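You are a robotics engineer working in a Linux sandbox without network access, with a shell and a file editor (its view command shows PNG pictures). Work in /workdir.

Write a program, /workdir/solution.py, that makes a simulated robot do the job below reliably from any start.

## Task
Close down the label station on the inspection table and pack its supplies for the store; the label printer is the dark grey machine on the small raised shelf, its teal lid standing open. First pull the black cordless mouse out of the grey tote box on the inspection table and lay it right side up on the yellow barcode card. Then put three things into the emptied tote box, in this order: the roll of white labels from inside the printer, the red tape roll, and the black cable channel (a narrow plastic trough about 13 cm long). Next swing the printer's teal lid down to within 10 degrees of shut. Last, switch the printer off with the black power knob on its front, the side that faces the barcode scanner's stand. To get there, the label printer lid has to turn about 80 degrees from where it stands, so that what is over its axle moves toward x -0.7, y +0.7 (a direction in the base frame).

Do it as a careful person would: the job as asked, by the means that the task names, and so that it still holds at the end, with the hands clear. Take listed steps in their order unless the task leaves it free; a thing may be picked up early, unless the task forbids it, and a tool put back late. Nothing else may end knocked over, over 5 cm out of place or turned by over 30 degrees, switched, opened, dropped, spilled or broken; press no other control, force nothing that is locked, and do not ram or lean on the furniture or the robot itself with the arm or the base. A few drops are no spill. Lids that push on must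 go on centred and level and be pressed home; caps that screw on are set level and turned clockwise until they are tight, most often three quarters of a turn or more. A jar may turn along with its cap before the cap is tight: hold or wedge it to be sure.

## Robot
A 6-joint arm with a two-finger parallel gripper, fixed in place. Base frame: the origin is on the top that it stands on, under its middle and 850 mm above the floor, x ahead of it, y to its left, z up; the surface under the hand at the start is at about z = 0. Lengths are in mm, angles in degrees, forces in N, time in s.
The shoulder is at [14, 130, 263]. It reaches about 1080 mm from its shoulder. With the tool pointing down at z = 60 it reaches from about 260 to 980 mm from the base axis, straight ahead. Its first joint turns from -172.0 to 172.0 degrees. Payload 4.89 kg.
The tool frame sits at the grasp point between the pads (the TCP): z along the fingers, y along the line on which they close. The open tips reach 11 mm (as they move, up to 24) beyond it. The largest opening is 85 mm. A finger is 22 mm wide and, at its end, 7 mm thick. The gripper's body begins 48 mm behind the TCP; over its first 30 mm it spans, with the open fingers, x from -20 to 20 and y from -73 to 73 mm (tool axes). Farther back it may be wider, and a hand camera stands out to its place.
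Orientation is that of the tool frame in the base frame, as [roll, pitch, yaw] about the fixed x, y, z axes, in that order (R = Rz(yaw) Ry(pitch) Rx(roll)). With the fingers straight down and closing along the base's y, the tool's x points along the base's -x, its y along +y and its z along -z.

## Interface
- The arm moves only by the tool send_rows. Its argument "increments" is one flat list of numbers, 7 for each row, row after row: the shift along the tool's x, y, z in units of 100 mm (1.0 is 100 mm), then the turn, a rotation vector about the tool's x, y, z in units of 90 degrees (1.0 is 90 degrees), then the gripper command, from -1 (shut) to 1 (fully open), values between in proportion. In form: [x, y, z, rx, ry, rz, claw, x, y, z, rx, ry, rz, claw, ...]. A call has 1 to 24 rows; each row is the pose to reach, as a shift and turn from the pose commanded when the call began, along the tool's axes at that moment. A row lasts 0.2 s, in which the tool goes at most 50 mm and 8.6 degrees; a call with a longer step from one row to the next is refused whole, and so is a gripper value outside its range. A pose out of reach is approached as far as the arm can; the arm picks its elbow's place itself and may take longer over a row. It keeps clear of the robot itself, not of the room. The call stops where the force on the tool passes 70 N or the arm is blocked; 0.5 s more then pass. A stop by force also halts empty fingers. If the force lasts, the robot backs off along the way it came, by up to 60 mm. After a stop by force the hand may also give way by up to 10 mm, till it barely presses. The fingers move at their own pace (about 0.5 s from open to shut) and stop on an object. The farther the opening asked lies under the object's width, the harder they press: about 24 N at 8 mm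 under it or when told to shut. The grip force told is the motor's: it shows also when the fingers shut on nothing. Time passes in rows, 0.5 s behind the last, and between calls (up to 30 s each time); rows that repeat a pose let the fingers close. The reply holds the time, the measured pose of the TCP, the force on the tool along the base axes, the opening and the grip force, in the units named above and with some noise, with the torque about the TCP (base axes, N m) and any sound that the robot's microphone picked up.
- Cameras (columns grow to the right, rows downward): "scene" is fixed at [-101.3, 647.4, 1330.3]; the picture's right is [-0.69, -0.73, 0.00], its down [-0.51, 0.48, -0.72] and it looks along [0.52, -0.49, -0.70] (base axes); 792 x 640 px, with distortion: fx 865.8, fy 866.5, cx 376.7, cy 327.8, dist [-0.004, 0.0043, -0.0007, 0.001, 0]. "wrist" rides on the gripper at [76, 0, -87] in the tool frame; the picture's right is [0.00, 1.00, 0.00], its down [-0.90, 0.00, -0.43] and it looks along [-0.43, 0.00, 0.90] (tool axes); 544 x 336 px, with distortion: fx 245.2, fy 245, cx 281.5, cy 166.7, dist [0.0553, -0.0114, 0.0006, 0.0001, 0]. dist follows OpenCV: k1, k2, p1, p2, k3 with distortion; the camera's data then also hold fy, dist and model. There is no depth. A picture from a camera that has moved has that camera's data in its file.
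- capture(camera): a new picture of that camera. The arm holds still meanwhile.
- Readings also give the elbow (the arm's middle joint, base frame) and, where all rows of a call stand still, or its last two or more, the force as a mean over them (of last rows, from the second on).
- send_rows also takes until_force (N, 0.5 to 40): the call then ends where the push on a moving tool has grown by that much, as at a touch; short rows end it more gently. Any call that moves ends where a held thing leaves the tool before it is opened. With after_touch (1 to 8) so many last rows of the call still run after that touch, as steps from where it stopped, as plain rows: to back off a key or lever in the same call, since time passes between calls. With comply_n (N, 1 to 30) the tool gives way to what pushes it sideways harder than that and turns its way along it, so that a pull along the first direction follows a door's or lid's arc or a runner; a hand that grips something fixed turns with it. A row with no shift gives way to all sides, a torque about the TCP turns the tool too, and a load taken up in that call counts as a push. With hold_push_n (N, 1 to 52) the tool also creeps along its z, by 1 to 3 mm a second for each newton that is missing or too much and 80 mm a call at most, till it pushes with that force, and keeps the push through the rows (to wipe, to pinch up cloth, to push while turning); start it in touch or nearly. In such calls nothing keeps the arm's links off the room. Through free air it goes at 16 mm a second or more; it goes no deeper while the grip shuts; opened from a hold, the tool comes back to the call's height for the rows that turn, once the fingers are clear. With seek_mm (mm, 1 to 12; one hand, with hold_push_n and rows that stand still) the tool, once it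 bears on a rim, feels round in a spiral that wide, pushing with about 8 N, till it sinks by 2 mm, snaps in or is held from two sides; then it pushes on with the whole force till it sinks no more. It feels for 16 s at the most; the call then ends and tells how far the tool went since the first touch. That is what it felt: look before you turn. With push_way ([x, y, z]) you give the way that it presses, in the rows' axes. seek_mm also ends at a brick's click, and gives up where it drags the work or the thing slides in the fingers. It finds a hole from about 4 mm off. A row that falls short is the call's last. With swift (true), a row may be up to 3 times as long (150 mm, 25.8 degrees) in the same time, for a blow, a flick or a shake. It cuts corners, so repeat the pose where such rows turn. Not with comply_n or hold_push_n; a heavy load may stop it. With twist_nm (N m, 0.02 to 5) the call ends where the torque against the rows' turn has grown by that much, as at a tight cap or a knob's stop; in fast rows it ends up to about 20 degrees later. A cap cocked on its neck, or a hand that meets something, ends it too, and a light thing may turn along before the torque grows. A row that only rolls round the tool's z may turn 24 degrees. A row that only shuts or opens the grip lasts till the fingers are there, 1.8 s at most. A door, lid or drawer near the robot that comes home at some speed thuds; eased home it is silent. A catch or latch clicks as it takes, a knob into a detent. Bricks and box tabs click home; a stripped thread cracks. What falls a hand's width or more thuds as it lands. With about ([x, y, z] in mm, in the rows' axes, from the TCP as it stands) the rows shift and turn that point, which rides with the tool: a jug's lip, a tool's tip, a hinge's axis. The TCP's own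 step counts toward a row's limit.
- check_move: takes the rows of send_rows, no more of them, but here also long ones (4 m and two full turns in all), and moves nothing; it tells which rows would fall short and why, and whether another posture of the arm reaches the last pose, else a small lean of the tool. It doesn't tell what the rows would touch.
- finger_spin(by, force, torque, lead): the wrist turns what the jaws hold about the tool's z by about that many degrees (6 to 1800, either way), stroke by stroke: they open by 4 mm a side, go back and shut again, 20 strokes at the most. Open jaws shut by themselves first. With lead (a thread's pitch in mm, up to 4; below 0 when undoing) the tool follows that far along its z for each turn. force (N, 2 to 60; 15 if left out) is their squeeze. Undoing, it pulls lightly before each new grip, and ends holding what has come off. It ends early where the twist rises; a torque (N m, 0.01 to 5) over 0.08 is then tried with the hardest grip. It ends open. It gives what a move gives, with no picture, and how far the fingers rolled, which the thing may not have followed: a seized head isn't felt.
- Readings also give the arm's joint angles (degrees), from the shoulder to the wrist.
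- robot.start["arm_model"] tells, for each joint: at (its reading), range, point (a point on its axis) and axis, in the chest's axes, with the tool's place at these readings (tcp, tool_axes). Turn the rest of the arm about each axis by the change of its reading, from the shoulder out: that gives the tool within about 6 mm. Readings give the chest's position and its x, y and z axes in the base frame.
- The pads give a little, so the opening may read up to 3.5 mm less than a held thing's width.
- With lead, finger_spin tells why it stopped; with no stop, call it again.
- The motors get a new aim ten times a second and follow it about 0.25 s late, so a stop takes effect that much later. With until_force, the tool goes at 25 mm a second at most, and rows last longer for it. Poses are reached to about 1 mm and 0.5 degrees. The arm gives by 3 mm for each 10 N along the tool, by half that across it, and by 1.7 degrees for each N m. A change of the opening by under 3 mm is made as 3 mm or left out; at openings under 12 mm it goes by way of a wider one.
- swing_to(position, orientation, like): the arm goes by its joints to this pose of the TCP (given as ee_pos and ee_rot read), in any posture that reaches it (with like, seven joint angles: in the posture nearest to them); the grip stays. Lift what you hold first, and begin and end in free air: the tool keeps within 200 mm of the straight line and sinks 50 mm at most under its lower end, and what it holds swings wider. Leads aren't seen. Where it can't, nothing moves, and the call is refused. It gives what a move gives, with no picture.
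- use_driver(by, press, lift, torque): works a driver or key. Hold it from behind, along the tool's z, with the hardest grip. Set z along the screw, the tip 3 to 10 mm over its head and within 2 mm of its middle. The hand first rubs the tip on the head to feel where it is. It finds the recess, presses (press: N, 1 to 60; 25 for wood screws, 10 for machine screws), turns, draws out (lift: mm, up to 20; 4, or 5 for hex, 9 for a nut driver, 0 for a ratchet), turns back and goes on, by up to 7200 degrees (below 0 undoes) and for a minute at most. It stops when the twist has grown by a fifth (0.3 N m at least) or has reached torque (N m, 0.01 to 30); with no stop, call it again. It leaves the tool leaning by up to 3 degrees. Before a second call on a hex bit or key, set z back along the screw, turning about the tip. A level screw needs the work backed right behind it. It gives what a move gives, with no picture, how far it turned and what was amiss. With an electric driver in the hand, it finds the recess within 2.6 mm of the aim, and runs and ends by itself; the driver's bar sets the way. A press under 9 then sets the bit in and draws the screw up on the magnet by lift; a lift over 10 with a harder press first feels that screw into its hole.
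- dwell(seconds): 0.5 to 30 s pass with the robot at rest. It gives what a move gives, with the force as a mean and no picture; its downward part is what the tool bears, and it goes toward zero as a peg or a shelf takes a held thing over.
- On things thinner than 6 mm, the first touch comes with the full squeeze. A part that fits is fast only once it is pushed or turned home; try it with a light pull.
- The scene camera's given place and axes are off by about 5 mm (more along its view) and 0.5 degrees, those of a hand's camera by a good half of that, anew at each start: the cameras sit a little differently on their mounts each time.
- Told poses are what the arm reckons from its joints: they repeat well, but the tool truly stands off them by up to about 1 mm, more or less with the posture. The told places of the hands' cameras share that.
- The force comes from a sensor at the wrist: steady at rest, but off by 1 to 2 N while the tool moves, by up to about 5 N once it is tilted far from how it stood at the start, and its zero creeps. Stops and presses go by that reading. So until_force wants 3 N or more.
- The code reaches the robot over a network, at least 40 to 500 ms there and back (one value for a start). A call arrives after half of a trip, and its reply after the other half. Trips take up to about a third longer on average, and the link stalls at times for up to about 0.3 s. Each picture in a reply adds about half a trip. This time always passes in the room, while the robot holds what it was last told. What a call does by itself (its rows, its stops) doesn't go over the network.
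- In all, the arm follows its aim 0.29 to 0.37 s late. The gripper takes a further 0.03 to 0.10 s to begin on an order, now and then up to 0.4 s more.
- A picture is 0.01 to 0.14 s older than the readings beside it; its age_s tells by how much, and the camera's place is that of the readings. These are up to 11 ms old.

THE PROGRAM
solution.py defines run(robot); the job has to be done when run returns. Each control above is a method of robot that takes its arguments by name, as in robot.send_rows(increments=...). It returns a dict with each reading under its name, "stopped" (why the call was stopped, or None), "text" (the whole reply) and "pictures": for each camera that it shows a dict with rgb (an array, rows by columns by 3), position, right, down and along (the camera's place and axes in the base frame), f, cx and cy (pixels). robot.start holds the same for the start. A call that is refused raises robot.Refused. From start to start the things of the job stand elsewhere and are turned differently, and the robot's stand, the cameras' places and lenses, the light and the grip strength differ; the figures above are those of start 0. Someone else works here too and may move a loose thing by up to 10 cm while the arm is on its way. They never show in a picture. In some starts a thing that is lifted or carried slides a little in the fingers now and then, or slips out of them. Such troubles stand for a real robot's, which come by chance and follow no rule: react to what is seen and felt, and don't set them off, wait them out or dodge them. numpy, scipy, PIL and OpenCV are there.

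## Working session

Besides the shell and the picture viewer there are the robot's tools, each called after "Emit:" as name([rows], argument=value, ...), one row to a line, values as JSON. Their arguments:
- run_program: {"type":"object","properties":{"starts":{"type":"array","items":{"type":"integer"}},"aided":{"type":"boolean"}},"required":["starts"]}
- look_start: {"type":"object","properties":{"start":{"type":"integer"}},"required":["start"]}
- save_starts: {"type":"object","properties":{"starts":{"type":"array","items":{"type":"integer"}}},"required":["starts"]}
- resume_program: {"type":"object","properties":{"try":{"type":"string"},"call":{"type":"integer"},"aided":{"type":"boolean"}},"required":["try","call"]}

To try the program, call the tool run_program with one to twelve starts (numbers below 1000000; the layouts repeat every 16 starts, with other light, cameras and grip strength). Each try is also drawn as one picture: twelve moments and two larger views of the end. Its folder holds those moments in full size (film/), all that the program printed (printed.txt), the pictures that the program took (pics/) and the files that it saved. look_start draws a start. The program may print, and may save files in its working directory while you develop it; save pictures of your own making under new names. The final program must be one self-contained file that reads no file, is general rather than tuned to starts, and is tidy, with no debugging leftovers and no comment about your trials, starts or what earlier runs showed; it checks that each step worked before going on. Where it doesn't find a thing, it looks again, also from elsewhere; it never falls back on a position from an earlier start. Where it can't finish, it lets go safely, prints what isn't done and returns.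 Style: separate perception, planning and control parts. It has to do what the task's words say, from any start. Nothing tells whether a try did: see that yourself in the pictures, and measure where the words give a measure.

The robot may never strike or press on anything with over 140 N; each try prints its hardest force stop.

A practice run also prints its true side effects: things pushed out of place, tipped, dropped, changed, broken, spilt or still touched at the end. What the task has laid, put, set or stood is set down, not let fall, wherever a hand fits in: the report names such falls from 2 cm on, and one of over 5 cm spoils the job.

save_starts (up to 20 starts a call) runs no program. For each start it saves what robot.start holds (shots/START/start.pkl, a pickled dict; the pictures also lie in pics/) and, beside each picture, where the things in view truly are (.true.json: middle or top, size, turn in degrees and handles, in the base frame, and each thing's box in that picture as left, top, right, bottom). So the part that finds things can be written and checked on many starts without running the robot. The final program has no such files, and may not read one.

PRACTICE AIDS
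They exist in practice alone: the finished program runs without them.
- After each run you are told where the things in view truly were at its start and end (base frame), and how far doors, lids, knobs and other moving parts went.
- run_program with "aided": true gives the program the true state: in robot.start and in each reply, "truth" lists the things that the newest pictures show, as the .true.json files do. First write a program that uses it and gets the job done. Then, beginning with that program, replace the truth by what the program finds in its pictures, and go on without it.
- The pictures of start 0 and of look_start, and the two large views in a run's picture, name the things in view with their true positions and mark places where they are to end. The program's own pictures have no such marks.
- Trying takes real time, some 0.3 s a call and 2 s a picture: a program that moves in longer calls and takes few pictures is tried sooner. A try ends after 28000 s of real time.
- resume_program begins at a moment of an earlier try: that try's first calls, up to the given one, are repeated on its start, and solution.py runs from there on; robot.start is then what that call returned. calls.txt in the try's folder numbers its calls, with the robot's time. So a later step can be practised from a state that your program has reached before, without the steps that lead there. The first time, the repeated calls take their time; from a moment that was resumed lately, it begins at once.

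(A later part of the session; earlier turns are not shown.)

Emit:
run_program(starts=[112,117,120,123], aided=true)

```text
start 112: the program ran to its end; ended at 836 s after 161 calls; force stops 0; side effects: none; picture: runs/023_start112/film.png
truly, at the start (base frame, mm): cordless mouse middle [516.0, 21.0, 21.0], turned 135.0 degrees; route card middle [456.0, -289.0, 0.0], turned -36.0 degrees; label roll middle [902.0, 39.0, 324.0], turned -135.0 degrees; order 4107 tote box top [516.0, 21.0, 4.0], turned 135.0 degrees; tape roll middle [600.0, -198.0, 10.0], turned 146.0 degrees; cable channel middle [912.0, -146.0, 12.0], turned -59.0 degrees; label printer lid middle [927.0, 13.0, 493.0], turned to 85.0 degrees (shut 0.0, open 85.0); label printer power switch middle [738.0, 104.0, 240.0], turned to 90.0 degrees (shut 0.0, open 90.0)
truly, at the end (base frame, mm): cordless mouse middle [442.0, -288.0, 18.0], turned -132.0 degrees; route card middle [443.0, -288.0, 0.0], turned -42.0 degrees; label roll middle [902.0, 39.0, 324.0], turned -135.0 degrees; order 4107 tote box top [516.0, 21.0, 4.0], turned 135.0 degrees; tape roll middle [600.0, -198.0, 10.0], turned 146.0 degrees; label printer lid middle [927.0, 13.0, 493.0], turned to 85.0 degrees (shut 0.0, open 85.0); label printer power switch middle [738.0, 104.0, 240.0], turned to 90.0 degrees (shut 0.0, open 90.0); grey holder clamp middle [409.0, -123.0, 41.0], turned to 0.0 degrees (shut 0.0, open 90.0); harness branch middle [544.0, -433.0, 9.0]; harness breakout middle [332.0, -403.0, 14.0], turned 170.0 degrees; harness clip middle [233.0, -304.0, 9.0], turned 178.0 degrees; tote box middle [516.0, 21.0, 50.0], turned 135.0 degrees; harness branch middle [183.0, -203.0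, 6.0]; connector housing middle [622.0, -509.0, 11.0], turned 137.0 degrees; harness connector middle [284.0, -16.0, 11.0], turned 62.0 degrees; harness branch middle [205.0, -396.0, 8.0]
truly, parts that move: label printer lid turns from 0 (shut) to 85 (open) degrees: 85 at the start, 85 to 85 on the way, 85 at the end; label printer power switch turns from 0 (shut) to 90 (open) degrees: 90 at the start, 90 to 90 on the way, 90 at the end; label printer print button slides from 0 (shut) to 5 (open) mm: -0 at the start, -0 to -0 on the way, -0 at the end; grey holder clamp turns from 0 (shut) to 90 (open) degrees: 0 at the start, 0 to 0 on the way, 0 at the end; blue holder clamp turns from 0 (shut) to 90 (open) degrees: 0 at the start, 0 to 0 on the way, 0 at the end
slip mouse
flipped
laid
[] calls 161 wall 2269 cpu 487

start 117: the program ran to its end; ended at 1601 s after 258 calls; force stops 1, the hardest at 70 N; side effects: none; picture: runs/023_start117/film.png
truly, at the start (base frame, mm): cordless mouse middle [445.0, 21.0, 21.0], turned 135.0 degrees; route card middle [264.0, -301.0, 0.0], turned -35.0 degrees; label roll middle [831.0, 39.0, 324.0], turned -135.0 degrees; order 4107 tote box top [445.0, 21.0, 4.0], turned 135.0 degrees; tape roll middle [816.0, -191.0, 10.0], turned 170.0 degrees; cable channel middle [899.0, -379.0, 12.0], turned -61.0 degrees; label printer lid middle [856.0, 13.0, 493.0], turned to 85.0 degrees (shut 0.0, open 85.0); label printer power switch middle [667.0, 104.0, 240.0], turned to 90.0 degrees (shut 0.0, open 90.0)
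truly, at the end (base frame, mm): cordless mouse middle [260.0, -302.0, 18.0], turned -120.0 degrees; route card middle [261.0, -303.0, 0.0], turned -31.0 degrees; label roll middle [831.0, 39.0, 324.0], turned -135.0 degrees; order 4107 tote box top [445.0, 21.0, 4.0], turned 135.0 degrees; tape roll middle [816.0, -191.0, 10.0], turned 170.0 degrees; cable channel middle [899.0, -379.0, 12.0], turned -61.0 degrees; label printer lid middle [856.0, 13.0, 493.0], turned to 85.0 degrees (shut 0.0, open 85.0); label printer power switch middle [667.0, 104.0, 240.0], turned to 90.0 degrees (shut 0.0, open 90.0); grey holder clamp middle [338.0, -123.0, 41.0], turned to 0.0 degrees (shut 0.0, open 90.0); harness breakout middle [262.0, -403.0, 14.0], turned 170.0 degrees; harness clip middle [163.0, -304.0, 9.0], turned 178.0 degrees; harness branch middle [112.0, -203.0, 6.0]; harness branch middle [134.0, -396.0, 8.0]; harness branch middle [473.0, -433.0, 9.0]; blue holder clamp middle [338.0, -575.0, 41.0], turned to 0.0 degrees (shut 0.0, open 90.0); tote box middle [445.0, 21.0, 50.0], turned 135.0 degrees
truly, parts that move: label printer lid turns from 0 (shut) to 85 (open) degrees: 85 at the start, 85 to 85 on the way, 85 at the end; label printer power switch turns from 0 (shut) to 90 (open) degrees: 90 at the start, 90 to 90 on the way, 90 at the end; label printer print button slides from 0 (shut) to 5 (open) mm: -0 at the start, -0 to -0 on the way, -0 at the end; grey holder clamp turns from 0 (shut) to 90 (open) degrees: 0 at the start, 0 to 0 on the way, 0 at the end; blue holder clamp turns from 0 (shut) to 90 (open) degrees: 0 at the start, 0 to 0 on the way, 0 at the end
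flipped
laid
['stops so far: 1, the hardest at 70 N'] calls 258 wall 4477 cpu 1040

start 120: the program ran to its end; ended at 889 s after 187 calls; force stops 0; side effects: none; picture: runs/023_start120/film.png
truly, at the start (base frame, mm): cordless mouse middle [445.0, 21.0, 21.0], turned 135.0 degrees; route card middle [347.0, -211.0, 0.0], turned -17.0 degrees; label roll middle [831.0, 39.0, 324.0], turned -135.0 degrees; order 4107 tote box top [445.0, 21.0, 4.0], turned 135.0 degrees; tape roll middle [728.0, -265.0, 10.0], turned 101.0 degrees; cable channel middle [826.0, -170.0, 12.0], turned 179.0 degrees; label printer lid middle [856.0, 13.0, 493.0], turned to 85.0 degrees (shut 0.0, open 85.0); label printer power switch middle [667.0, 104.0, 240.0], turned to 90.0 degrees (shut 0.0, open 90.0)
truly, at the end (base frame, mm): cordless mouse middle [352.0, -219.0, 18.0], turned -77.0 degrees; route card middle [347.0, -211.0, 0.0], turned -17.0 degrees; label roll middle [831.0, 39.0, 324.0], turned -135.0 degrees; order 4107 tote box top [445.0, 21.0, 4.0], turned 135.0 degrees; tape roll middle [728.0, -265.0, 10.0], turned 101.0 degrees; cable channel middle [826.0, -170.0, 12.0], turned 179.0 degrees; label printer lid middle [856.0, 13.0, 493.0], turned to 85.0 degrees (shut 0.0, open 85.0); label printer power switch middle [667.0, 104.0, 240.0], turned to 90.0 degrees (shut 0.0, open 90.0); grey holder clamp middle [338.0, -123.0, 41.0], turned to 0.0 degrees (shut 0.0, open 90.0); harness clip middle [163.0, -304.0, 9.0], turned 178.0 degrees; harness breakout middle [262.0, -403.0, 14.0], turned 170.0 degrees; harness branch middle [112.0, -203.0, 6.0]; harness connector middle [214.0, -16.0, 11.0], turned 62.0 degrees; tote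 box middle [445.0, 21.0, 50.0], turned 135.0 degrees; harness branch middle [134.0, -396.0, 8.0]; harness branch middle [473.0, -433.0, 9.0]
truly, parts that move: label printer lid turns from 0 (shut) to 85 (open) degrees: 85 at the start, 85 to 85 on the way, 85 at the end; label printer power switch turns from 0 (shut) to 90 (open) degrees: 90 at the start, 90 to 90 on the way, 90 at the end; label printer print button slides from 0 (shut) to 5 (open) mm: -0 at the start, -0 to -0 on the way, -0 at the end; grey holder clamp turns from 0 (shut) to 90 (open) degrees: 0 at the start, 0 to 0 on the way, 0 at the end; blue holder clamp turns from 0 (shut) to 90 (open) degrees: 0 at the start, 0 to 0 on the way, 0 at the end
flipped
laid
[] calls 187 wall 2513 cpu 491

start 123: the program ran to its end; ended at 476 s after 120 calls; force stops 0; side effects: none; picture: runs/023_start123/film.png
truly, at the start (base frame, mm): cordless mouse middle [300.0, 380.0, 21.0], turned 180.0 degrees; route card middle [342.0, 111.0, 0.0], turned -9.0 degrees; label roll middle [560.0, 665.0, 324.0], turned -90.0 degrees; order 4107 tote box top [300.0, 380.0, 4.0], turned 180.0 degrees; tape roll middle [402.0, 193.0, 10.0], turned 4.0 degrees; cable channel middle [757.0, 398.0, 12.0], turned -106.0 degrees; label printer lid middle [597.0, 665.0, 493.0], turned to 85.0 degrees (shut 0.0, open 85.0); label printer power switch middle [398.0, 595.0, 240.0], turned to 90.0 degrees (shut 0.0, open 90.0)
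truly, at the end (base frame, mm): cordless mouse middle [349.0, 96.0, 18.0], turned 80.0 degrees; route card middle [342.0, 111.0, 0.0], turned -9.0 degrees; label roll middle [560.0, 665.0, 324.0], turned -90.0 degrees; order 4107 tote box top [300.0, 380.0, 4.0], turned 180.0 degrees; tape roll middle [402.0, 193.0, 10.0], turned 4.0 degrees; cable channel middle [757.0, 398.0, 12.0], turned -106.0 degrees; label printer lid middle [597.0, 665.0, 493.0], turned to 85.0 degrees (shut 0.0, open 85.0); label printer power switch middle [398.0, 595.0, 240.0], turned to 90.0 degrees (shut 0.0, open 90.0); grey holder clamp middle [326.0, 202.0, 41.0], turned to 0.0 degrees (shut 0.0, open 90.0); harness clip middle [330.0, -50.0, 9.0], turned -137.0 degrees; harness branch middle [223.0, -15.0, 6.0]; harness branch middle [375.0, -135.0, 8.0]; harness connector middle [162.0, 190.0, 11.0], turned 107.0 degrees; harness branch middle [641.0, 78.0, 9.0]; tote box middle [300.0, 380.0, 50.0], turned 180.0 degrees; blue holder clamp middle [646.0, -118.0, 41.0], turned to 0.0 degrees (shut 0.0, open 90.0)
truly, parts that move: label printer lid turns from 0 (shut) to 85 (open) degrees: 85 at the start, 85 to 85 on the way, 85 at the end; label printer power switch turns from 0 (shut) to 90 (open) degrees: 90 at the start, 90 to 90 on the way, 90 at the end; label printer print button slides from 0 (shut) to 5 (open) mm: -0 at the start, -0 to -0 on the way, -0 at the end; grey holder clamp turns from 0 (shut) to 90 (open) degrees: 0 at the start, 0 to 0 on the way, 0 at the end; blue holder clamp turns from 0 (shut) to 90 (open) degrees: 0 at the start, 0 to 0 on the way, 0 at the end
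flipped
laid
[] calls 120 wall 1277 cpu 167
```

```bash
cd /workdir; for s in 117 112; do echo == $s; grep "plan_pick\|set_down\|slide_out\|FLIPPED\|SLIP\|sightings mouse\|leant\|NO ROUTE\|70 N\|force on the tool passed\|blocked" runs/023_start$s/log.txt | sed 's/sightings mouse \(([^ ]*\) .*/see \1/; s/plan_pick mouse/PP/; s/,t0)/)/; s/\.[0-9]\([,|]\)/\1/g' | awk '{printf "%s; ", substr($0,1,200)} END {print ""}' | cut -c1-6000; done
```

```text
== 117
[11] see (-260,-284,4|90)1.00/1.0; [14] PP tilt 10 cost 10.3 (-260,-314,29|-90,t10) False 10.6s; [16] see (-260,-283,4|90)1.00/1.0; [16] PP tilt 10 cost 9.6 (-260,-313,29|-90,t10) False 10.2s; [21] see (-324,-269,4|92)1.00/1.0; [23] see (-324,-269,4|92)1.00/1.0; [23] PP tilt 0 cost 26.7 (-321,-300,32|92,t8) True 7.4s; [29] slide_out mouse True 0.5s; [31] see (-298,-283,4|94)1.00/1.0; [33] see (-298,-283,4|94)1.00/1.0; [33] PP tilt 10 cost 10.3 (-296,-314,29|-86,t10) False 11.3s; [34] PP tilt 10 cost 10.3 (-296,-314,29|-86,t10) False 11.1s; [36] see (-298,-283,4|94)1.00/1.0; [36] PP tilt 10 cost 9.7 (-296,-313,29|-86,t10) False 10.3s; [50] set_down True 1.1s; [52] see (-161,-639,-0|115)1.00/1.0; [53] PP tilt -32 cost 14.1 (-145,-673,27|-65,t32) False 24.0s; [59] see (-161,-640,-0|115)1.00/1.0; [59] PP tilt -32 cost 14.1 (-145,-673,27|-65,t32) False 23.7s; [59] PP tilt -32 cost 14.1 (-145,-673,27|-65,t32) False 23.7s; [63] PP tilt -32 cost 14.9 (-145,-673,27|-65,t32) False 24.5s; [69] see (-161,-639,-0|115)1.00/1.0; [69] PP tilt -32 cost 14.1 (-145,-673,27|-65,t32) False 24.8s; [69] PP tilt -32 cost 14.1 (-145,-673,27|-65,t32) False 24.5s; [73] PP tilt -32 cost 14.9 (-145,-673,27|-65,t32) False 25.2s; [79] see (-161,-640,-0|115)1.00/1.0; [79] PP tilt -32 cost 14.1 (-145,-673,27|-65,t32) False 24.4s; [85] slide_out mouse True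 0.6s; [87] see (-142,-622,-0|115)1.00/1.0; [87] PP tilt -32 cost 14.1 (-127,-656,27|-65,t32) False 27.3s; [88] PP tilt -32 cost 14.1 (-127,-656,27|-65,t32) False 27.2s; [92] PP tilt -32 cost 14.9 (-127,-656,27|-65,t32) False 27.2s; [98] see (-142,-622,-0|115)1.00/1.0; [98] PP tilt -32 cost 14.1 (-126,-656,27|-65,t32) False 26.6s; [98] PP tilt -32 cost 14.1 (-126,-656,27|-65,t32) False 25.7s; [102] PP tilt -32 cost 14.9 (-126,-656,27|-65,t32) False 37.8s; [108] see (-143,-622,-0|115)1.00/1.0; [108] PP tilt -32 cost 14.1 (-127,-656,27|-65,t32) False 36.5s; [114] slide_out mouse True 0.7s; [116] see (-124,-606,-0|115)1.00/1.0; [116] PP tilt -32 cost 14.1 (-109,-640,27|-65,t32) False 37.3s; [117] PP tilt -32 cost 14.1 (-109,-640,27|-65,t32) False 36.1s; [119] see (-123,-608,0|115)0.60/1.0; [119] PP tilt -32 cost 13.2 (-109,-640,27|-65,t32) False 29.5s; [136] set_down True 1.6s; [138] see (-167,-644,0|117)1.00/1.0#1; [138] FLIPPED; [139] PP tilt -32 cost 14.2 (-150,-677,29|-63,t32) False 14.8s; [146] see (-167,-644,0|117)1.00/1.0#1; [146] PP tilt -32 cost 14.1 (-150,-677,29|-63,t32) False 16.0s; [146] PP tilt -32 cost 14.1 (-150,-677,29|-63,t32) False 15.6s; [150] PP tilt -32 cost 14.9 (-150,-677,29|-63,t32) False 15.1s; [156] see (-167,-644,0|117)1.00/1.0#1; [156] PP tilt -32 cost 14.1 (-150,-677,29|-63,t32) False 15.1s; [156] PP tilt -32 cost 14.1 (-150,-677,29|-63,t32) False 15.0s; [160] PP tilt -32 cost 14.9 (-150,-677,29|-63,t32) False 15.4s; [166] see (-167,-644,0|117)1.00/1.0#1; [166] PP tilt -32 cost 14.1 (-150,-677,29|-63,t32) False 17.8s; [166] PP tilt -32 cost 14.1 (-150,-677,29|-63,t32) False 17.3s; [170] PP tilt -32 cost 14.9 (-150,-677,29|-63,t32) False 17.3s; [176] see (-167,-644,0|117)1.00/1.0#1; [176] PP tilt -32 cost 14.1 (-150,-677,29|-63,t32) False 18.1s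; [181] _send t=1168 n=6 {'hold_push_n': 5, 'push_way': [-0.0017453283658983086, -0.00174532570761188, 0.9999969538288952]} (-165,-643,58|177) err=27.4 F=[0, 0, 0.0] gap=0.0 stopped in row 3: the force ; [182] slide_out mouse True 0.5s; [184] see (-165,-643,0|117)1.00/1.0#1; [184] PP tilt -32 cost 14.1 (-148,-677,29|-63,t32) False 19.6s; [185] PP tilt -32 cost 14.1 (-148,-677,29|-63,t32) False 18.3s; [189] PP tilt -32 cost 14.9 (-148,-677,29|-63,t32) False 17.7s; [195] see (-165,-644,0|117)1.00/1.0#1; [195] PP tilt -32 cost 14.1 (-148,-677,29|-63,t32) False 18.8s; [195] PP tilt -32 cost 14.1 (-148,-677,29|-63,t32) False 18.1s; [199] PP tilt -32 cost 14.9 (-148,-677,29|-63,t32) False 19.2s; [205] see (-165,-644,0|117)1.00/1.0#1; [205] PP tilt -32 cost 14.1 (-148,-677,29|-63,t32) False 18.6s; [211] slide_out mouse True 0.5s; [213] see (-146,-625,0|117)1.00/1.0#1; [213] PP tilt -32 cost 14.1 (-129,-658,29|-63,t32) False 18.1s; [214] PP tilt -32 cost 14.1 (-129,-658,29|-63,t32) False 18.3s; [218] PP tilt -32 cost 14.9 (-129,-658,29|-63,t32) False 18.8s; [220] see (-146,-625,0|117)1.00/1.0#1; [220] PP tilt -32 cost 13.2 (-129,-658,29|-63,t32) False 19.0s; [236] set_down True 1.0s; [238] see (-166,-625,0|104)0.98/1.0; [239] PP tilt 0 cost 1.1 (-166,-625,22|104) False 7.8s; [241] see (-166,-626,0|104)0.89/1.0; [241] PP tilt 0 cost 0.5 (-166,-626,22|104) False 5.6s; [256] set_down True 0.7s; [258] see (-163,-644,1|-165)1.00/1.0; 
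== 112
[11] see (-259,-285,4|90)1.00/1.0; [14] PP tilt 10 cost 10.4 (-259,-255,29|90,t10) False 11.8s; [16] see (-259,-285,4|90)0.81/1.0; [16] PP tilt 10 cost 9.7 (-259,-255,29|90,t10) False 10.9s; [22] SLIP mouse at (-259,-254,163|90,t10); [24] see (-263,-280,4|88)1.00/1.0; [26] see (-262,-281,4|88)1.00/1.0; [26] PP tilt 10 cost 10.4 (-261,-250,29|88,t10) False 11.1s; [27] PP tilt 10 cost 10.4 (-261,-250,29|88,t10) False 10.9s; [29] see (-263,-281,4|88)0.74/1.0; [29] PP tilt 10 cost 9.9 (-261,-250,29|88,t10) False 11.1s; [43] set_down True 1.1s; [45] see (-81,-547,-0|54)1.00/1.0; [46] PP tilt -32 cost 14.3 (-59,-517,27|54,t32) False 29.0s; [48] see (-84,-551,-0|54)0.98/1.0; [48] PP tilt -32 cost 13.2 (-62,-521,27|54,t32) False 28.8s; [64] set_down True 1.1s; [66] see (-72,-536,0|60)1.00/0.9; [67] PP tilt -32 cost 14.1 (-53,-503,27|60,t32) False 31.4s; [70] see (-71,-536,0|60)1.00/1.0#1; [70] PP tilt -32 cost 13.2 (-53,-503,29|60,t32) False 29.8s; [86] set_down True 1.3s; [88] see (-113,-567,0|55)1.00/1.0; [89] PP tilt -32 cost 14.1 (-92,-537,27|55,t32) False 31.2s; [96] see (-113,-567,0|55)1.00/1.0; [96] PP tilt -32 cost 14.2 (-91,-537,27|55,t32) False 31.4s; [96] PP tilt -32 cost 14.2 (-91,-537,27|55,t32) False 30.8s; [100] PP tilt -32 cost 14.0 (-91,-537,27|55,t32) False 31.1s; [102] see (-115,-570,0|55)0.90/1.0; [102] PP tilt -32 cost 13.2 (-93,-540,27|55,t32) False 29.6s; [119] set_down True 1.1s; [121] see (-63,-550,0|68)1.00/1.0#1; [121] FLIPPED; [122] PP tilt -32 cost 14.0 (-49,-515,29|68,t32) False 43.6s; [124] see (-62,-549,0|-112)1.00/1.0#1; [124] PP tilt -32 cost 13.2 (-48,-515,29|68,t32) False 45.4s; [140] set_down True 1.7s; [142] see (-102,-567,0|59)1.00/1.0; [143] PP tilt 0 cost 1.0 (-102,-567,22|-121) False 13.1s; [145] see (-102,-566,0|-121)0.96/1.0; [145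] PP tilt 0 cost 0.4 (-102,-566,22|-121) False 8.8s; [159] set_down True 1.2s; [161] see (-93,-556,1|-177)1.00/1.0; 
```

```bash
cd /workdir && ls && wc -l parts/* && cat tools/build.sh && tools/build.sh final && tail -5 solution.py
```

```text
parts
pics
runs
shots
solution.py
start0
tools
view
   102 parts/a_geom.py
   266 parts/b_see.py
   212 parts/b_z.py
   251 parts/c_kin.py
   357 parts/d_plan.py
   101 parts/e_arm.py
    30 parts/ex1.py
    40 parts/ex2.py
    19 parts/ex3.py
    58 parts/exlib2.py
    43 parts/explore_lib.py
   658 parts/f_task.py
  2137 total
#!/bin/bash
cd /workdir; cat parts/[a-z]_*.py > solution.py; [ "$1" = final ] || cat tools/devlog.py >> solution.py; python -m py_compile solution.py && rm -rf __pycache__; wc -l solution.py
1947 solution.py
        print(f"Stopped, as {trouble}. Not done: {'; '.join(name for name, _ in steps)}.")
    try:
        job.withdraw()
    except (Failure, Slipped, robot.Refused) as trouble:
        print(f"The hand could not be withdrawn: {trouble}.")
```

```bash
cd /workdir && cat parts/d_plan.py
```

```text
# ======================================================================================
# Planning: the station's shape, views, grips, and the moves at the printer
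# ======================================================================================

def station_blocks(printer):
    """The fixed furniture, in the frame of the printer that is part of it."""
    monitor = [((-205, 47, 502), (-181, 600, 818)), ((-185, 120, 540), (-145, 460, 770))]
    gantry = [((-153, 162, 0), (-107, 208, 1300)), ((-153, -1500, 897), (-107, 208, 1300))]
    shelf = [((-227, -177, 174), (87, 167, 201)), ((-211, -160, 145), (71, 167, 180))]
    machine = [((-151, -138, 200), (79, 138, 286)), ((-151, -138, 280), (-79, 138, 381), 12),
               ((-165, -106, 299), (-150, -74, 331))]
    cradle = [((-50, 37, 280), (50, 44, 325)), ((-50, -44, 280), (50, -37, 325))]
    parts_bin = [((-30, -30, 0), (195, 150, 130))]
    clamp = [((-262, -525, 0), (-216, -478, 23)), ((-272, -521, 0), (-206, -492, 5)),
             ((-259, -474, 0), (-221, -455, 60)), ((-225, -474, 0), (-200, -455, 36))]
    scanner = [block(printer @ upright((-452, 50, 0), -125), (-70, -42, 105), (64, 42, 278)),
               block(printer, (-485, 10, 0), (-375, 120, 20))]
    return [block(printer, *box) for box in monitor + gantry + shelf + machine + cradle + parts_bin + clamp] + scanner


def lid_blocks(printer, angle, handle=True):
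    boxes = [((-6, -141, -5), (157, 141, 3)), ((147, -141, -107), (157, 141, 3)),
             ((-3, -141, -107), (157, -133, 3)), ((-3, 133, -107), (157, 141, 3))]
    return [block(printer @ lid_frame(angle), *box) for box in boxes + [((150, -54, -29), (199, 54, -14))] * handle]


def tote_blocks(tote):
    walls = [((-151, -101, 0), (151, -88, 100)), ((-151, 88, 0), (151, 101, 100)),
             ((-151, -101, 0), (-138, 101, 100)), ((138, -101, 0), (151, 101, 100))]
    return [block(tote, *wall) for wall in walls]


TOTE_FLOOR, TOTE_INSIDE = 4.0, np.array([138.0, 88.0])
TABLE_MIDDLE, TABLE_HALF = np.array([-90.0, -400.0, 0.0]), np.array([540.0, 580.0])
SURVEY_SPOTS = [(150, -230, 0), (-60, -500, 0), (-20, -220, 0), (290, -130, 0), (220, -480, 0), (-260, -600, 0),
                (0, -760, 0), (-330, -90, 0), (-480, -280, 0), (-90, -60, 0), (280, -760, 0)]
PANEL_EYES = [((-400, -230, 450), 50), ((-340, -30, 390), 20), ((-290, -220, 320), 20), ((-320, -80, 340), 20),
              ((-380, -130, 420), 20), ((-330, -270, 400), 20)]
LID_EYES = [(-30, -410, 500), (-120, -380, 560), (40, -400, 420)]
KNOB_EYES = [(-320, -70, 290), (-330, -110, 320), (-300, -40, 310)]
NO_CLUTTER = np.zeros((0, 3))

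# A thing in one way of resting: its size, its width between the fingers, the places along it where it can be taken,
# how high over its foot the finger tips then are (None for a wheel, which is taken by its faces at any angle), how far
# it stands out beyond the edges of its look, and how deep the finger tips sink in to slide it (None if they mustn't).
Shape = namedtuple("Shape", "look size width offsets tip_height margin dip", defaults=(None,) * 5)
MOUSE = Shape(MOUSE_UPRIGHT, (110, 60, 34), 60, (0, -12, 12), 4, 1.5, 0)
MOUSE_ON_BACK = MOUSE._replace(look=MOUSE_UPTURNED, offsets=(-32, 32), tip_height=8, margin=8)
ROLL = Shape(ROLL_LYING, (77, 60, 77), 60, (0,), None, 3)
TAPE = Shape(TAPE_FLAT, (68, 68, 19), 68, (0,), 3, 1, 17)
CHANNEL = Shape(CHANNEL_FLAT, (130, 39, 24), 26, (-21, 21), 3, 6, 22)
TOTE = Shape(TOTE_OPEN, (300, 200, 100))
CARD = Shape(CARD_FLAT, (100, 65, 1))
FALLEN_ROLL = [ROLL._replace(look=ROLL_ON_WHITE), Shape(ROLL_ON_END, (77, 77, 60), 77, (0,), 32, 1)]
FALLEN_TAPE = [Shape(TAPE_ON_EDGE, (68, 19, 68), 19, (0,), None, 1)]
FALLEN_CHANNEL = [CHANNEL._replace(look=CHANNEL_UPTURNED, dip=0),
                  Shape(CHANNEL_ON_SIDE, (130, 24, 39), 14, (-21, 21), 8, 6, 0)]

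Grip = namedtuple("Grip", "tool tilt cost")
Landing = namedtuple("Landing", "cost index tool hover")
Pick = namedtuple("Pick", "grip landing awkward")
DOWN = np.diag([-1.0, 1.0, -1.0])
HOVER = 135.0
AXLE_BEYOND_TCP = 32.0


def shape_block(shape, where, grown=0.0):
    half = np.array(shape.size) / 2 + grown
    return block(where @ pose(shape.size[2] / 2 * EZ), -half, half, min(shape.size) / 5)


def outline_points(shape, where):
    return place(where, np.c_[rectangle(*shape.size[:2], min(shape.size[:2]) / 5), np.full(8, shape.size[2])])


def load_balls(shape, grip):
    points = shape.look.edges.thinned(48).point
    return np.c_[place(inverse(grip.tool), points), np.full(len(points), shape.margin)]


def opening_for(shape):
    return min(85, max(shape.width + 22, shape.size[1] + 10))


def release_opening(shape):
    return min(85, shape.width + 12)


def is_wheel(shape):
    return shape.tip_height is None


def grips(shape):
    """Tool poses in the thing's frame, with the fingers closing level across it."""
    found = []
    for yaw in range(0, 360, 180 if shape.look.period else 15):
        for tilt in (0, 10, -10, 20, -20, 32, -32, 45, -45, 58, -58):
            rotation = turn(EZ, yaw) @ turn(EY, tilt) @ DOWN
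            z = rotation[:, 2]
            for offset in shape.offsets:
                if is_wheel(shape):
                    tcp = shape.size[2] / 2 * EZ - AXLE_BEYOND_TCP * z
                else:
                    tip = offset * EX + (shape.tip_height + 11 * np.hypot(*z[:2])) * EZ + 8 * z * (1, 1, 0)
                    tcp = tip - tip_reach(shape.width) * z
                found.append(Grip(pose(tcp, rotation), tilt, 0.12 * abs(tilt) + 0.25 * abs(offset)))
    return found


def leant(shape, grip, lean):
    """A grip tipped sideways, for the wrist to pass an obstacle. The thing rolls square to the pads as they shut."""
    pivot = grip.tool[:3, 3] + (tip_reach(shape.width) - 5) * grip.tool[:3, 2]
    rolled = swung(pivot, np.cross(grip.tool[:3, 1], EZ), lean) @ grip.tool
    return shifted(rolled, shape.width / 2 * abs(np.sin(np.radians(lean))) * EZ)


def places_on_card(card):
    """Poses for the mouse with their costs: the nearer to the card's middle and line, the better."""
    spots = [(x, y, yaw) for x in range(-28, 29, 7) for y in range(-20, 21, 5) for yaw in range(0, 360, 15)]
    poses = np.array([card @ upright((x, y, 1), yaw) for x, y, yaw in spots])
    return poses, np.array([0.02 * x * x + 0.04 * y * y + 8 * abs(np.sin(np.radians(yaw))) for x, y, yaw in spots])


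def places_to_turn_over(planner, middle):
    """Poses for an upturned mouse, with their costs: on one end and past upright, so that it tips onto its foot.

    That takes a slanting grip. For any other grip there are level poses, in which the slanting one has room.
    """
    spots = [(x, y, yaw) for x in range(-60, 61, 20) for y in range(-60, 61, 20) for yaw in range(0, 360, 15)]
    level = np.array([middle @ upright((x, y, 0), yaw) for x, y, yaw in spots])
    costs = np.array([0.15 * np.hypot(x, y) for x, y, _ in spots])
    leaning = [level @ pose((40, 0, 56), turn(EY, -118) @ turn(EZ, end)) @ pose((0, 0, -17)) for end in (0, 180)]
    slanting = next(grip for grip in grips(MOUSE_ON_BACK) if grip.tilt == -32)
    room = np.min([planner.clearance(planner.kin.solve(level @ backed(slanting.tool, distance)), landing=True)
                   for distance in (0, HOVER / 2, HOVER)], axis=0)
    return np.concatenate([*leaning, level]), np.r_[costs, costs, costs + 30 + 4 * tightness(room - 5)]


def places_in_tote(tote, shape, wanted, tape=None):
    """Poses in the tote with their costs: the nearer to the wanted place along it, the better.

    Should there be no room on its floor, the tape, if its pose is given, serves as a shelf.
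    """
    yaws = range(0, 360, 90 if is_wheel(shape) else 30)
    spots = [(x, y, yaw) for x in range(-102, 103, 6) for y in range(-50, 51, 10) for yaw in yaws]
    poses = [tote @ upright((x, y, TOTE_FLOOR), yaw) for x, y, yaw in spots]
    costs = [(0.3 if abs(wanted) > 50 else 0.12) * abs(x - wanted) + 0.02 * abs(y) for x, y, _ in spots]
    if tape is not None:
        shelf = shifted(tape, (TAPE.size[2] + shape.margin + 6) * EZ)
        poses += [shelf @ upright((x, y, 0), yaw) for x, y in [(0, 0), *circle(9, 8)] for yaw in range(0, 360, 15)]
    return np.array(poses), np.r_[costs, [20.0] * (len(poses) - len(costs))]


def places_on_table(middle):
    spots = [(x, y, yaw) for x in range(-100, 101, 25) for y in range(-100, 101, 25) for yaw in range(0, 360, 45)]
    return np.array([upright(middle + (x, y, 0), yaw) for x, y, yaw in spots]), np.zeros(len(spots))


def tightness(clearance):
    return np.where(clearance < 1.5, np.inf, np.maximum(15 - clearance, 0) ** 2 / 10)


def landings(planner, tools, costs, clutter, reference, height=HOVER):
    """Yields the tool poses that can be reached from above, about the cheapest first, each with its hover pose."""
    tips = tools[:, None, :3, 3] + planner.tips[:, :3] @ tools[:, :3, :3].transpose(0, 2, 1)
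    room = (room_among(planner.blocks, tips) - planner.tips[:, 3]).min(axis=1)
    q = planner.kin.solve(tools)
    costs = costs + 0.01 * joint_distance(q, reference)
    if len(clutter):
        apart = spatial.cKDTree(clutter[:, :2]).query(tips[..., :2], distance_upper_bound=30)[0] - planner.tips[:, 3]
        costs = costs + np.clip(12 - np.where(tips[..., 2] < 28, apart, 30).min(axis=1), 0, 12) ** 2 / 8
    hovers = np.array([tools, tools])
    hovers[0, :, 2, 3] += height
    hovers[1, :, :3, 3] -= height * np.minimum(tools[:, :3, 2], (1, 1, -0.65))
    usable = ~np.isnan(planner.kin.solve(hovers)[:, 0]).reshape(2, -1)
    usable &= tools[:, 2, 2] < [[-0.93], [0]]
    kept = np.flatnonzero((room > 1.5) & ~np.isnan(q[:, 0]) & usable.any(axis=0))
    kept = kept[np.argsort(costs[kept] + tightness(room[kept]))[:1200]]
    bounds = costs[kept] + tightness(planner.clearance(q[kept], landing=True))
    ready = []
    for bound, k in sorted(zip(bounds, kept))[:120]:
        ready.sort(key=lambda landing: -landing.cost)
        while ready and ready[-1].cost <= bound:
            yield ready.pop()
        if np.isinf(bound):
            break
        options = [(n + tightness(planner.path_clearance([tools[k], *line(tools[k], hover, 8)], landing=True)), hover)
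                   for n, hover in enumerate(hovers[:, k]) if usable[n, k] and planner.path_clearance([hover]) > 5]
        cost, hover = min(options, key=lambda option: option[0], default=(np.inf, None))
        if np.isfinite(cost):
            ready.append(Landing(costs[k] + cost, k, tools[k], hover))
    yield from sorted(ready, key=lambda landing: landing.cost)


def touches(shape):
    """Poses of the shut hand in a thing's frame, its tips' lowest edge just over the thing, with their costs."""
    poses, costs = [], []
    for tilt in (0, 12, 24, 34, 42, 48, 54, 60):
        for yaw, spin in product(range(0, 360, 15 if tilt else 360), range(0, 360, 30)):
            rotation = turn(EZ, yaw) @ turn(EY, tilt) @ DOWN @ turn(EZ, spin)
            edge = rotation @ np.r_[(11, 7) * np.clip(-3 * rotation[2, :2], -1, 1), tip_reach(0)]
            for offset in (0, 30, -30, 52, -52) if shape.size[0] > 120 else (0,):
                poses.append(pose((offset, 0, shape.size[2] + 6) - edge, rotation))
                costs.append(0.05 * tilt + 0.03 * abs(offset))
    return np.array(poses), np.array(costs)


def freer_places(blocks, shape, where, clutter):
    """Level shifts along which a thing can slide to where the hand has more room over it, the best first."""
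    shifts = np.array([np.r_[step, 0] for distance in (30, 55, 80, 105, 135) for step in circle(distance, 24)])
    edges = place(where, shape.look.edges.thinned(32).point)
    swept = edges + np.linspace(0.2, 1, 5)[:, None, None, None] * shifts[:, None]
    column = where[:3, 3] + shifts[:, None] + np.arange(60, 400, 40)[:, None] * EZ
    free = room_among(blocks, swept).min(axis=(0, 2))
    room = room_among(blocks, column).min(axis=1)
    costs = 0.15 * np.linalg.norm(shifts, axis=1) - np.minimum(room, 85) - 4 * np.minimum(free, 3)
    if len(clutter):
        costs += 25 * (spatial.cKDTree(clutter[:, :2]).query(swept[..., :2])[0].min(axis=(0, 2)) < 6)
    return shifts[np.argsort(costs)[:8]]


def camera_turns(sides):
    """Turns of a camera that put what it faced above the middle of its picture, and to the given sides."""
    return np.array([pose((0, 0, 0), turn(EZ, roll) @ turn(EY, side) @ turn(EX, -up))
                     for roll in range(0, 360, 20) for up in (4, 14, 24) for side in sides])


def eyes_over(target, distance):
    """Places to look down on a point from, each with a cost."""
    ways = [(0, 0)] + [(lean, bearing) for lean in (18, 36, 54) for bearing in range(0, 360, 45)]
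    return [(target + distance * turn(EZ, bearing) @ turn(EY, lean) @ EZ, 0.2 * lean) for lean, bearing in ways]


def eyes_near(frame, eye, cost_per_mm=0.05):
    shifts = np.array([(0, 0, 0), (0, -30, 0), (0, 0, 30), (-30, 0, 0), (-25, -50, 40)])
    return [(place(frame, eye + shift), cost_per_mm * np.linalg.norm(shift)) for shift in shifts]


def ranked_views(planner, hand_camera, screens, eyes, points, reference, margin, sides):
    """Tool poses from which the hand camera sees most of the points, the best first."""
    turns, tools, costs, open_rays = camera_turns(sides) @ inverse(hand_camera.pose), [], [], []
    for eye, cost in eyes:
        free = distance_to_blocks(eye, unit(points - eye), screens) > np.linalg.norm(points - eye, axis=1) - 8
        tools += list(tool_pose(eye, points.mean(axis=0) - eye, np.array([0.8, 0.6, 0.01])) @ turns)
        costs += [cost] * len(turns)
        open_rays += [free] * len(turns)
    tools = np.array(tools)
    local = (points - tools[:, None, :3, 3]) @ tools[:, :3, :3]
    seen = (hand_camera.shows(local) & np.array(open_rays)).mean(axis=1)
    border = np.abs(2 * hand_camera.project(local) / hand_camera.size - 1).max(axis=(1, 2))
    q = planner.kin.solve(tools)
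    clearance = planner.clearance(q)
    costs = (np.array(costs) + 60 * (1 - seen) + 6 * np.minimum(border, 1) + 0.03 * joint_distance(q, reference)
             + 0.3 * np.maximum(margin + 15 - clearance, 0))
    return [tools[k] for k in np.argsort(costs) if clearance[k] >= margin and seen[k] > 0.3]


# Stations of the tool in the printer's frame: x, y, z, then its lean sideways, its pitch from straight down, its yaw.
WAY_TO_WINDOW = np.array([(-200, -90, 480, 40, 60, 0), (-85, -20, 470, 40, 52, 0), (-58, 0, 409, 4, 62, 0)], float)


def station_poses(frame, stations):
    flat = np.reshape(stations, (-1, 6))
    poses = np.tile(np.eye(4), (len(flat), 1, 1))
    poses[:, :3, :3] = Rotation.from_euler("xyz", flat[:, 3:] * (1, -1, 1) + (180, 0, 0), degrees=True).as_matrix()
    poses[:, :3, 3] = flat[:, :3]
    return (frame @ poses).reshape(np.shape(stations)[:-1] + (4, 4))


def stations_of(poses):
    angles = Rotation.from_matrix(poses[:, :3, :3]).as_euler("xyz", degrees=True)
    return np.c_[poses[:, :3, 3], wrap(angles - (180, 0, 0)) * (1, -1, 1)]


def way_to_roll(kinematics, blocks, printer, roll):
    """Tool poses from the window between the printer's head and its lid to a grip on the roll, or None.

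    Two stations and the grip's angles are varied at random, round after round, toward the widest clearance.
    """
    axle, window = inverse(printer) @ roll @ pose(ROLL.size[2] / 2 * EZ), WAY_TO_WINDOW[-1]
    axle = axle @ upright((0, 0, 0), 180 * (axle[0, 0] < 0))
    blocks = [b for b in blocks if block_distance(place(printer, window[:3]), b) < 260]
    hand = Planner(kinematics, blocks + [shape_block(ROLL, roll, -3)], opening_for(ROLL))
    rims = Edges.prism(circle(38), -29, 29, 1, 16).moved(shifted(ON_SIDE, AXLE_BEYOND_TCP * EZ)).point

    def ways(choices):
        pointed = station_poses(np.eye(4), np.c_[np.zeros((len(choices), 3)), choices[:, 12:]])
        own = stations_of(pointed @ pose(-AXLE_BEYOND_TCP * EZ))
        near, grip = (stations_of(station_poses(axle, s)) for s in (own + choices[:, 6:12], own))
        corners = [window + 0 * grip, (window + grip) / 2 + choices[:, :6], near, grip]
        stations = [a + s * (b - a) for a, b in zip(corners, corners[1:]) for s in np.arange(1, 6) / 5]
        return station_poses(printer, np.stack(stations, axis=1))

    def clearances(poses):
        points = poses[..., None, :3, 3] + rims @ np.swapaxes(poses[..., :3, :3], -1, -2)
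        free = hand.clearance(kinematics.solve(poses)).reshape(poses.shape[:-2])
        return free, room_among(blocks, points).min(axis=-1)

    usual = np.array([7, 0, -2, 0, 3, 0, -3, 0, 12, 0, 6, 0, 0, 30, 0], float)
    scale = np.array([8, 8, 8, 4, 6, 4, 6, 4, 5, 3, 5, 3, 3, 8, 3], float)
    mean, spread, random = usual, scale, np.random.default_rng(0)
    for _ in range(14):
        choices = mean + spread * random.standard_normal((60, 15))
        free, free_load = clearances(ways(choices))
        costs = (np.logaddexp.reduce(-np.c_[free, free_load + 6] / 2.5, axis=1)
                 + np.square((choices - usual) / scale) @ np.r_[[0.01] * 12, 0.1, 0.01, 0.1])
        best = choices[np.argsort(costs)[:10]]
        mean, spread = best.mean(axis=0), 0.6 * spread + 0.4 * best.std(axis=0)
    way = ways(mean[None])[0]
    free, free_load = clearances(way)
    return list(way) if free.min() > 0 and free_load.min() > min(free_load[-1], 0) - 4 else None


LID_HANDLE = np.array([191.5, 0, -21.4])
LID_PULLED = 25
HANDLE_OPENING, KNOB_OPENING = 40, 28


def way_of_handle(kinematics, printer, start):
    """Lid angles from start down, and for each the tool with its fingers on either side of the handle bar."""
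    angles = np.linspace(start, LID_PULLED, 2 + int((start - LID_PULLED) / 2))

    def grip(angle, lean):
        pointing = turn(EY, -np.interp(angle, (25, 40, 60, 85), (60, 52, 42, 32))) @ -EZ
        square = tool_pose(place(lid_frame(angle), LID_HANDLE), pointing, np.cross(EY, pointing))
        return printer @ backed(square @ pose((0, 0, 0), turn(EY, -lean)), 10)

    def clearance(angle, lean):
        blocks = station_blocks(printer) + lid_blocks(printer, angle, handle=False)
        return Planner(kinematics, blocks, HANDLE_OPENING).path_clearance([grip(angle, lean)])

    best = max((25, 32, 18, 40), key=lambda lean: min(8, *(clearance(angle, lean) for angle in angles[::3])))
    return angles, [grip(angle, best) for angle in angles]


def way_of_push(kinematics, printer, start):
    """Lid angles from over start to past shut, and for each the tool with its shut finger tips on the lid's top."""
    angles = np.linspace(start + 4, -4, 23)
    spots = [place(lid_frame(angle), (125, 70, 0)) for angle in angles]
    ways = [[printer @ backed(tool_pose(spot, (0.3, 0.15, -1), turn(EZ, yaw) @ EY), tip_reach(0)) for spot in spots]
            for yaw in (0, 45, -45, 180)]
    planner = Planner(kinematics, station_blocks(printer), 0)
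    return angles, max(ways, key=lambda way: min(planner.path_clearance(way), 25))


def way_of_knob(kinematics, blocks, printer, start):
    """Tool poses in the printer's frame that turn the knob off, tilted in its blade's plane to pass over the shelf."""
    def grip(angle, tilt):
        blade = knob_pointer(angle)
        pointing = np.cos(np.radians(tilt)) * EX - np.sin(np.radians(tilt)) * blade
        upper_corner = 23.5 * pointing + 11 * np.cross(pointing, np.cross(blade, EX))
        return tool_pose(KNOB + 2 * blade - upper_corner, pointing, np.cross(blade, EX))

    angles = np.linspace(start, KNOB_OFF, 2 + int(abs(start - KNOB_OFF) / 4))
    ways = np.array([[grip(angle, tilt) for angle in angles] for tilt in (38, 42, 34, 46)])
    planner = Planner(kinematics, blocks, KNOB_OPENING)
    return max(ways, key=lambda way: min(planner.path_clearance([printer @ backed(t, 6) for t in way]), 6))
```

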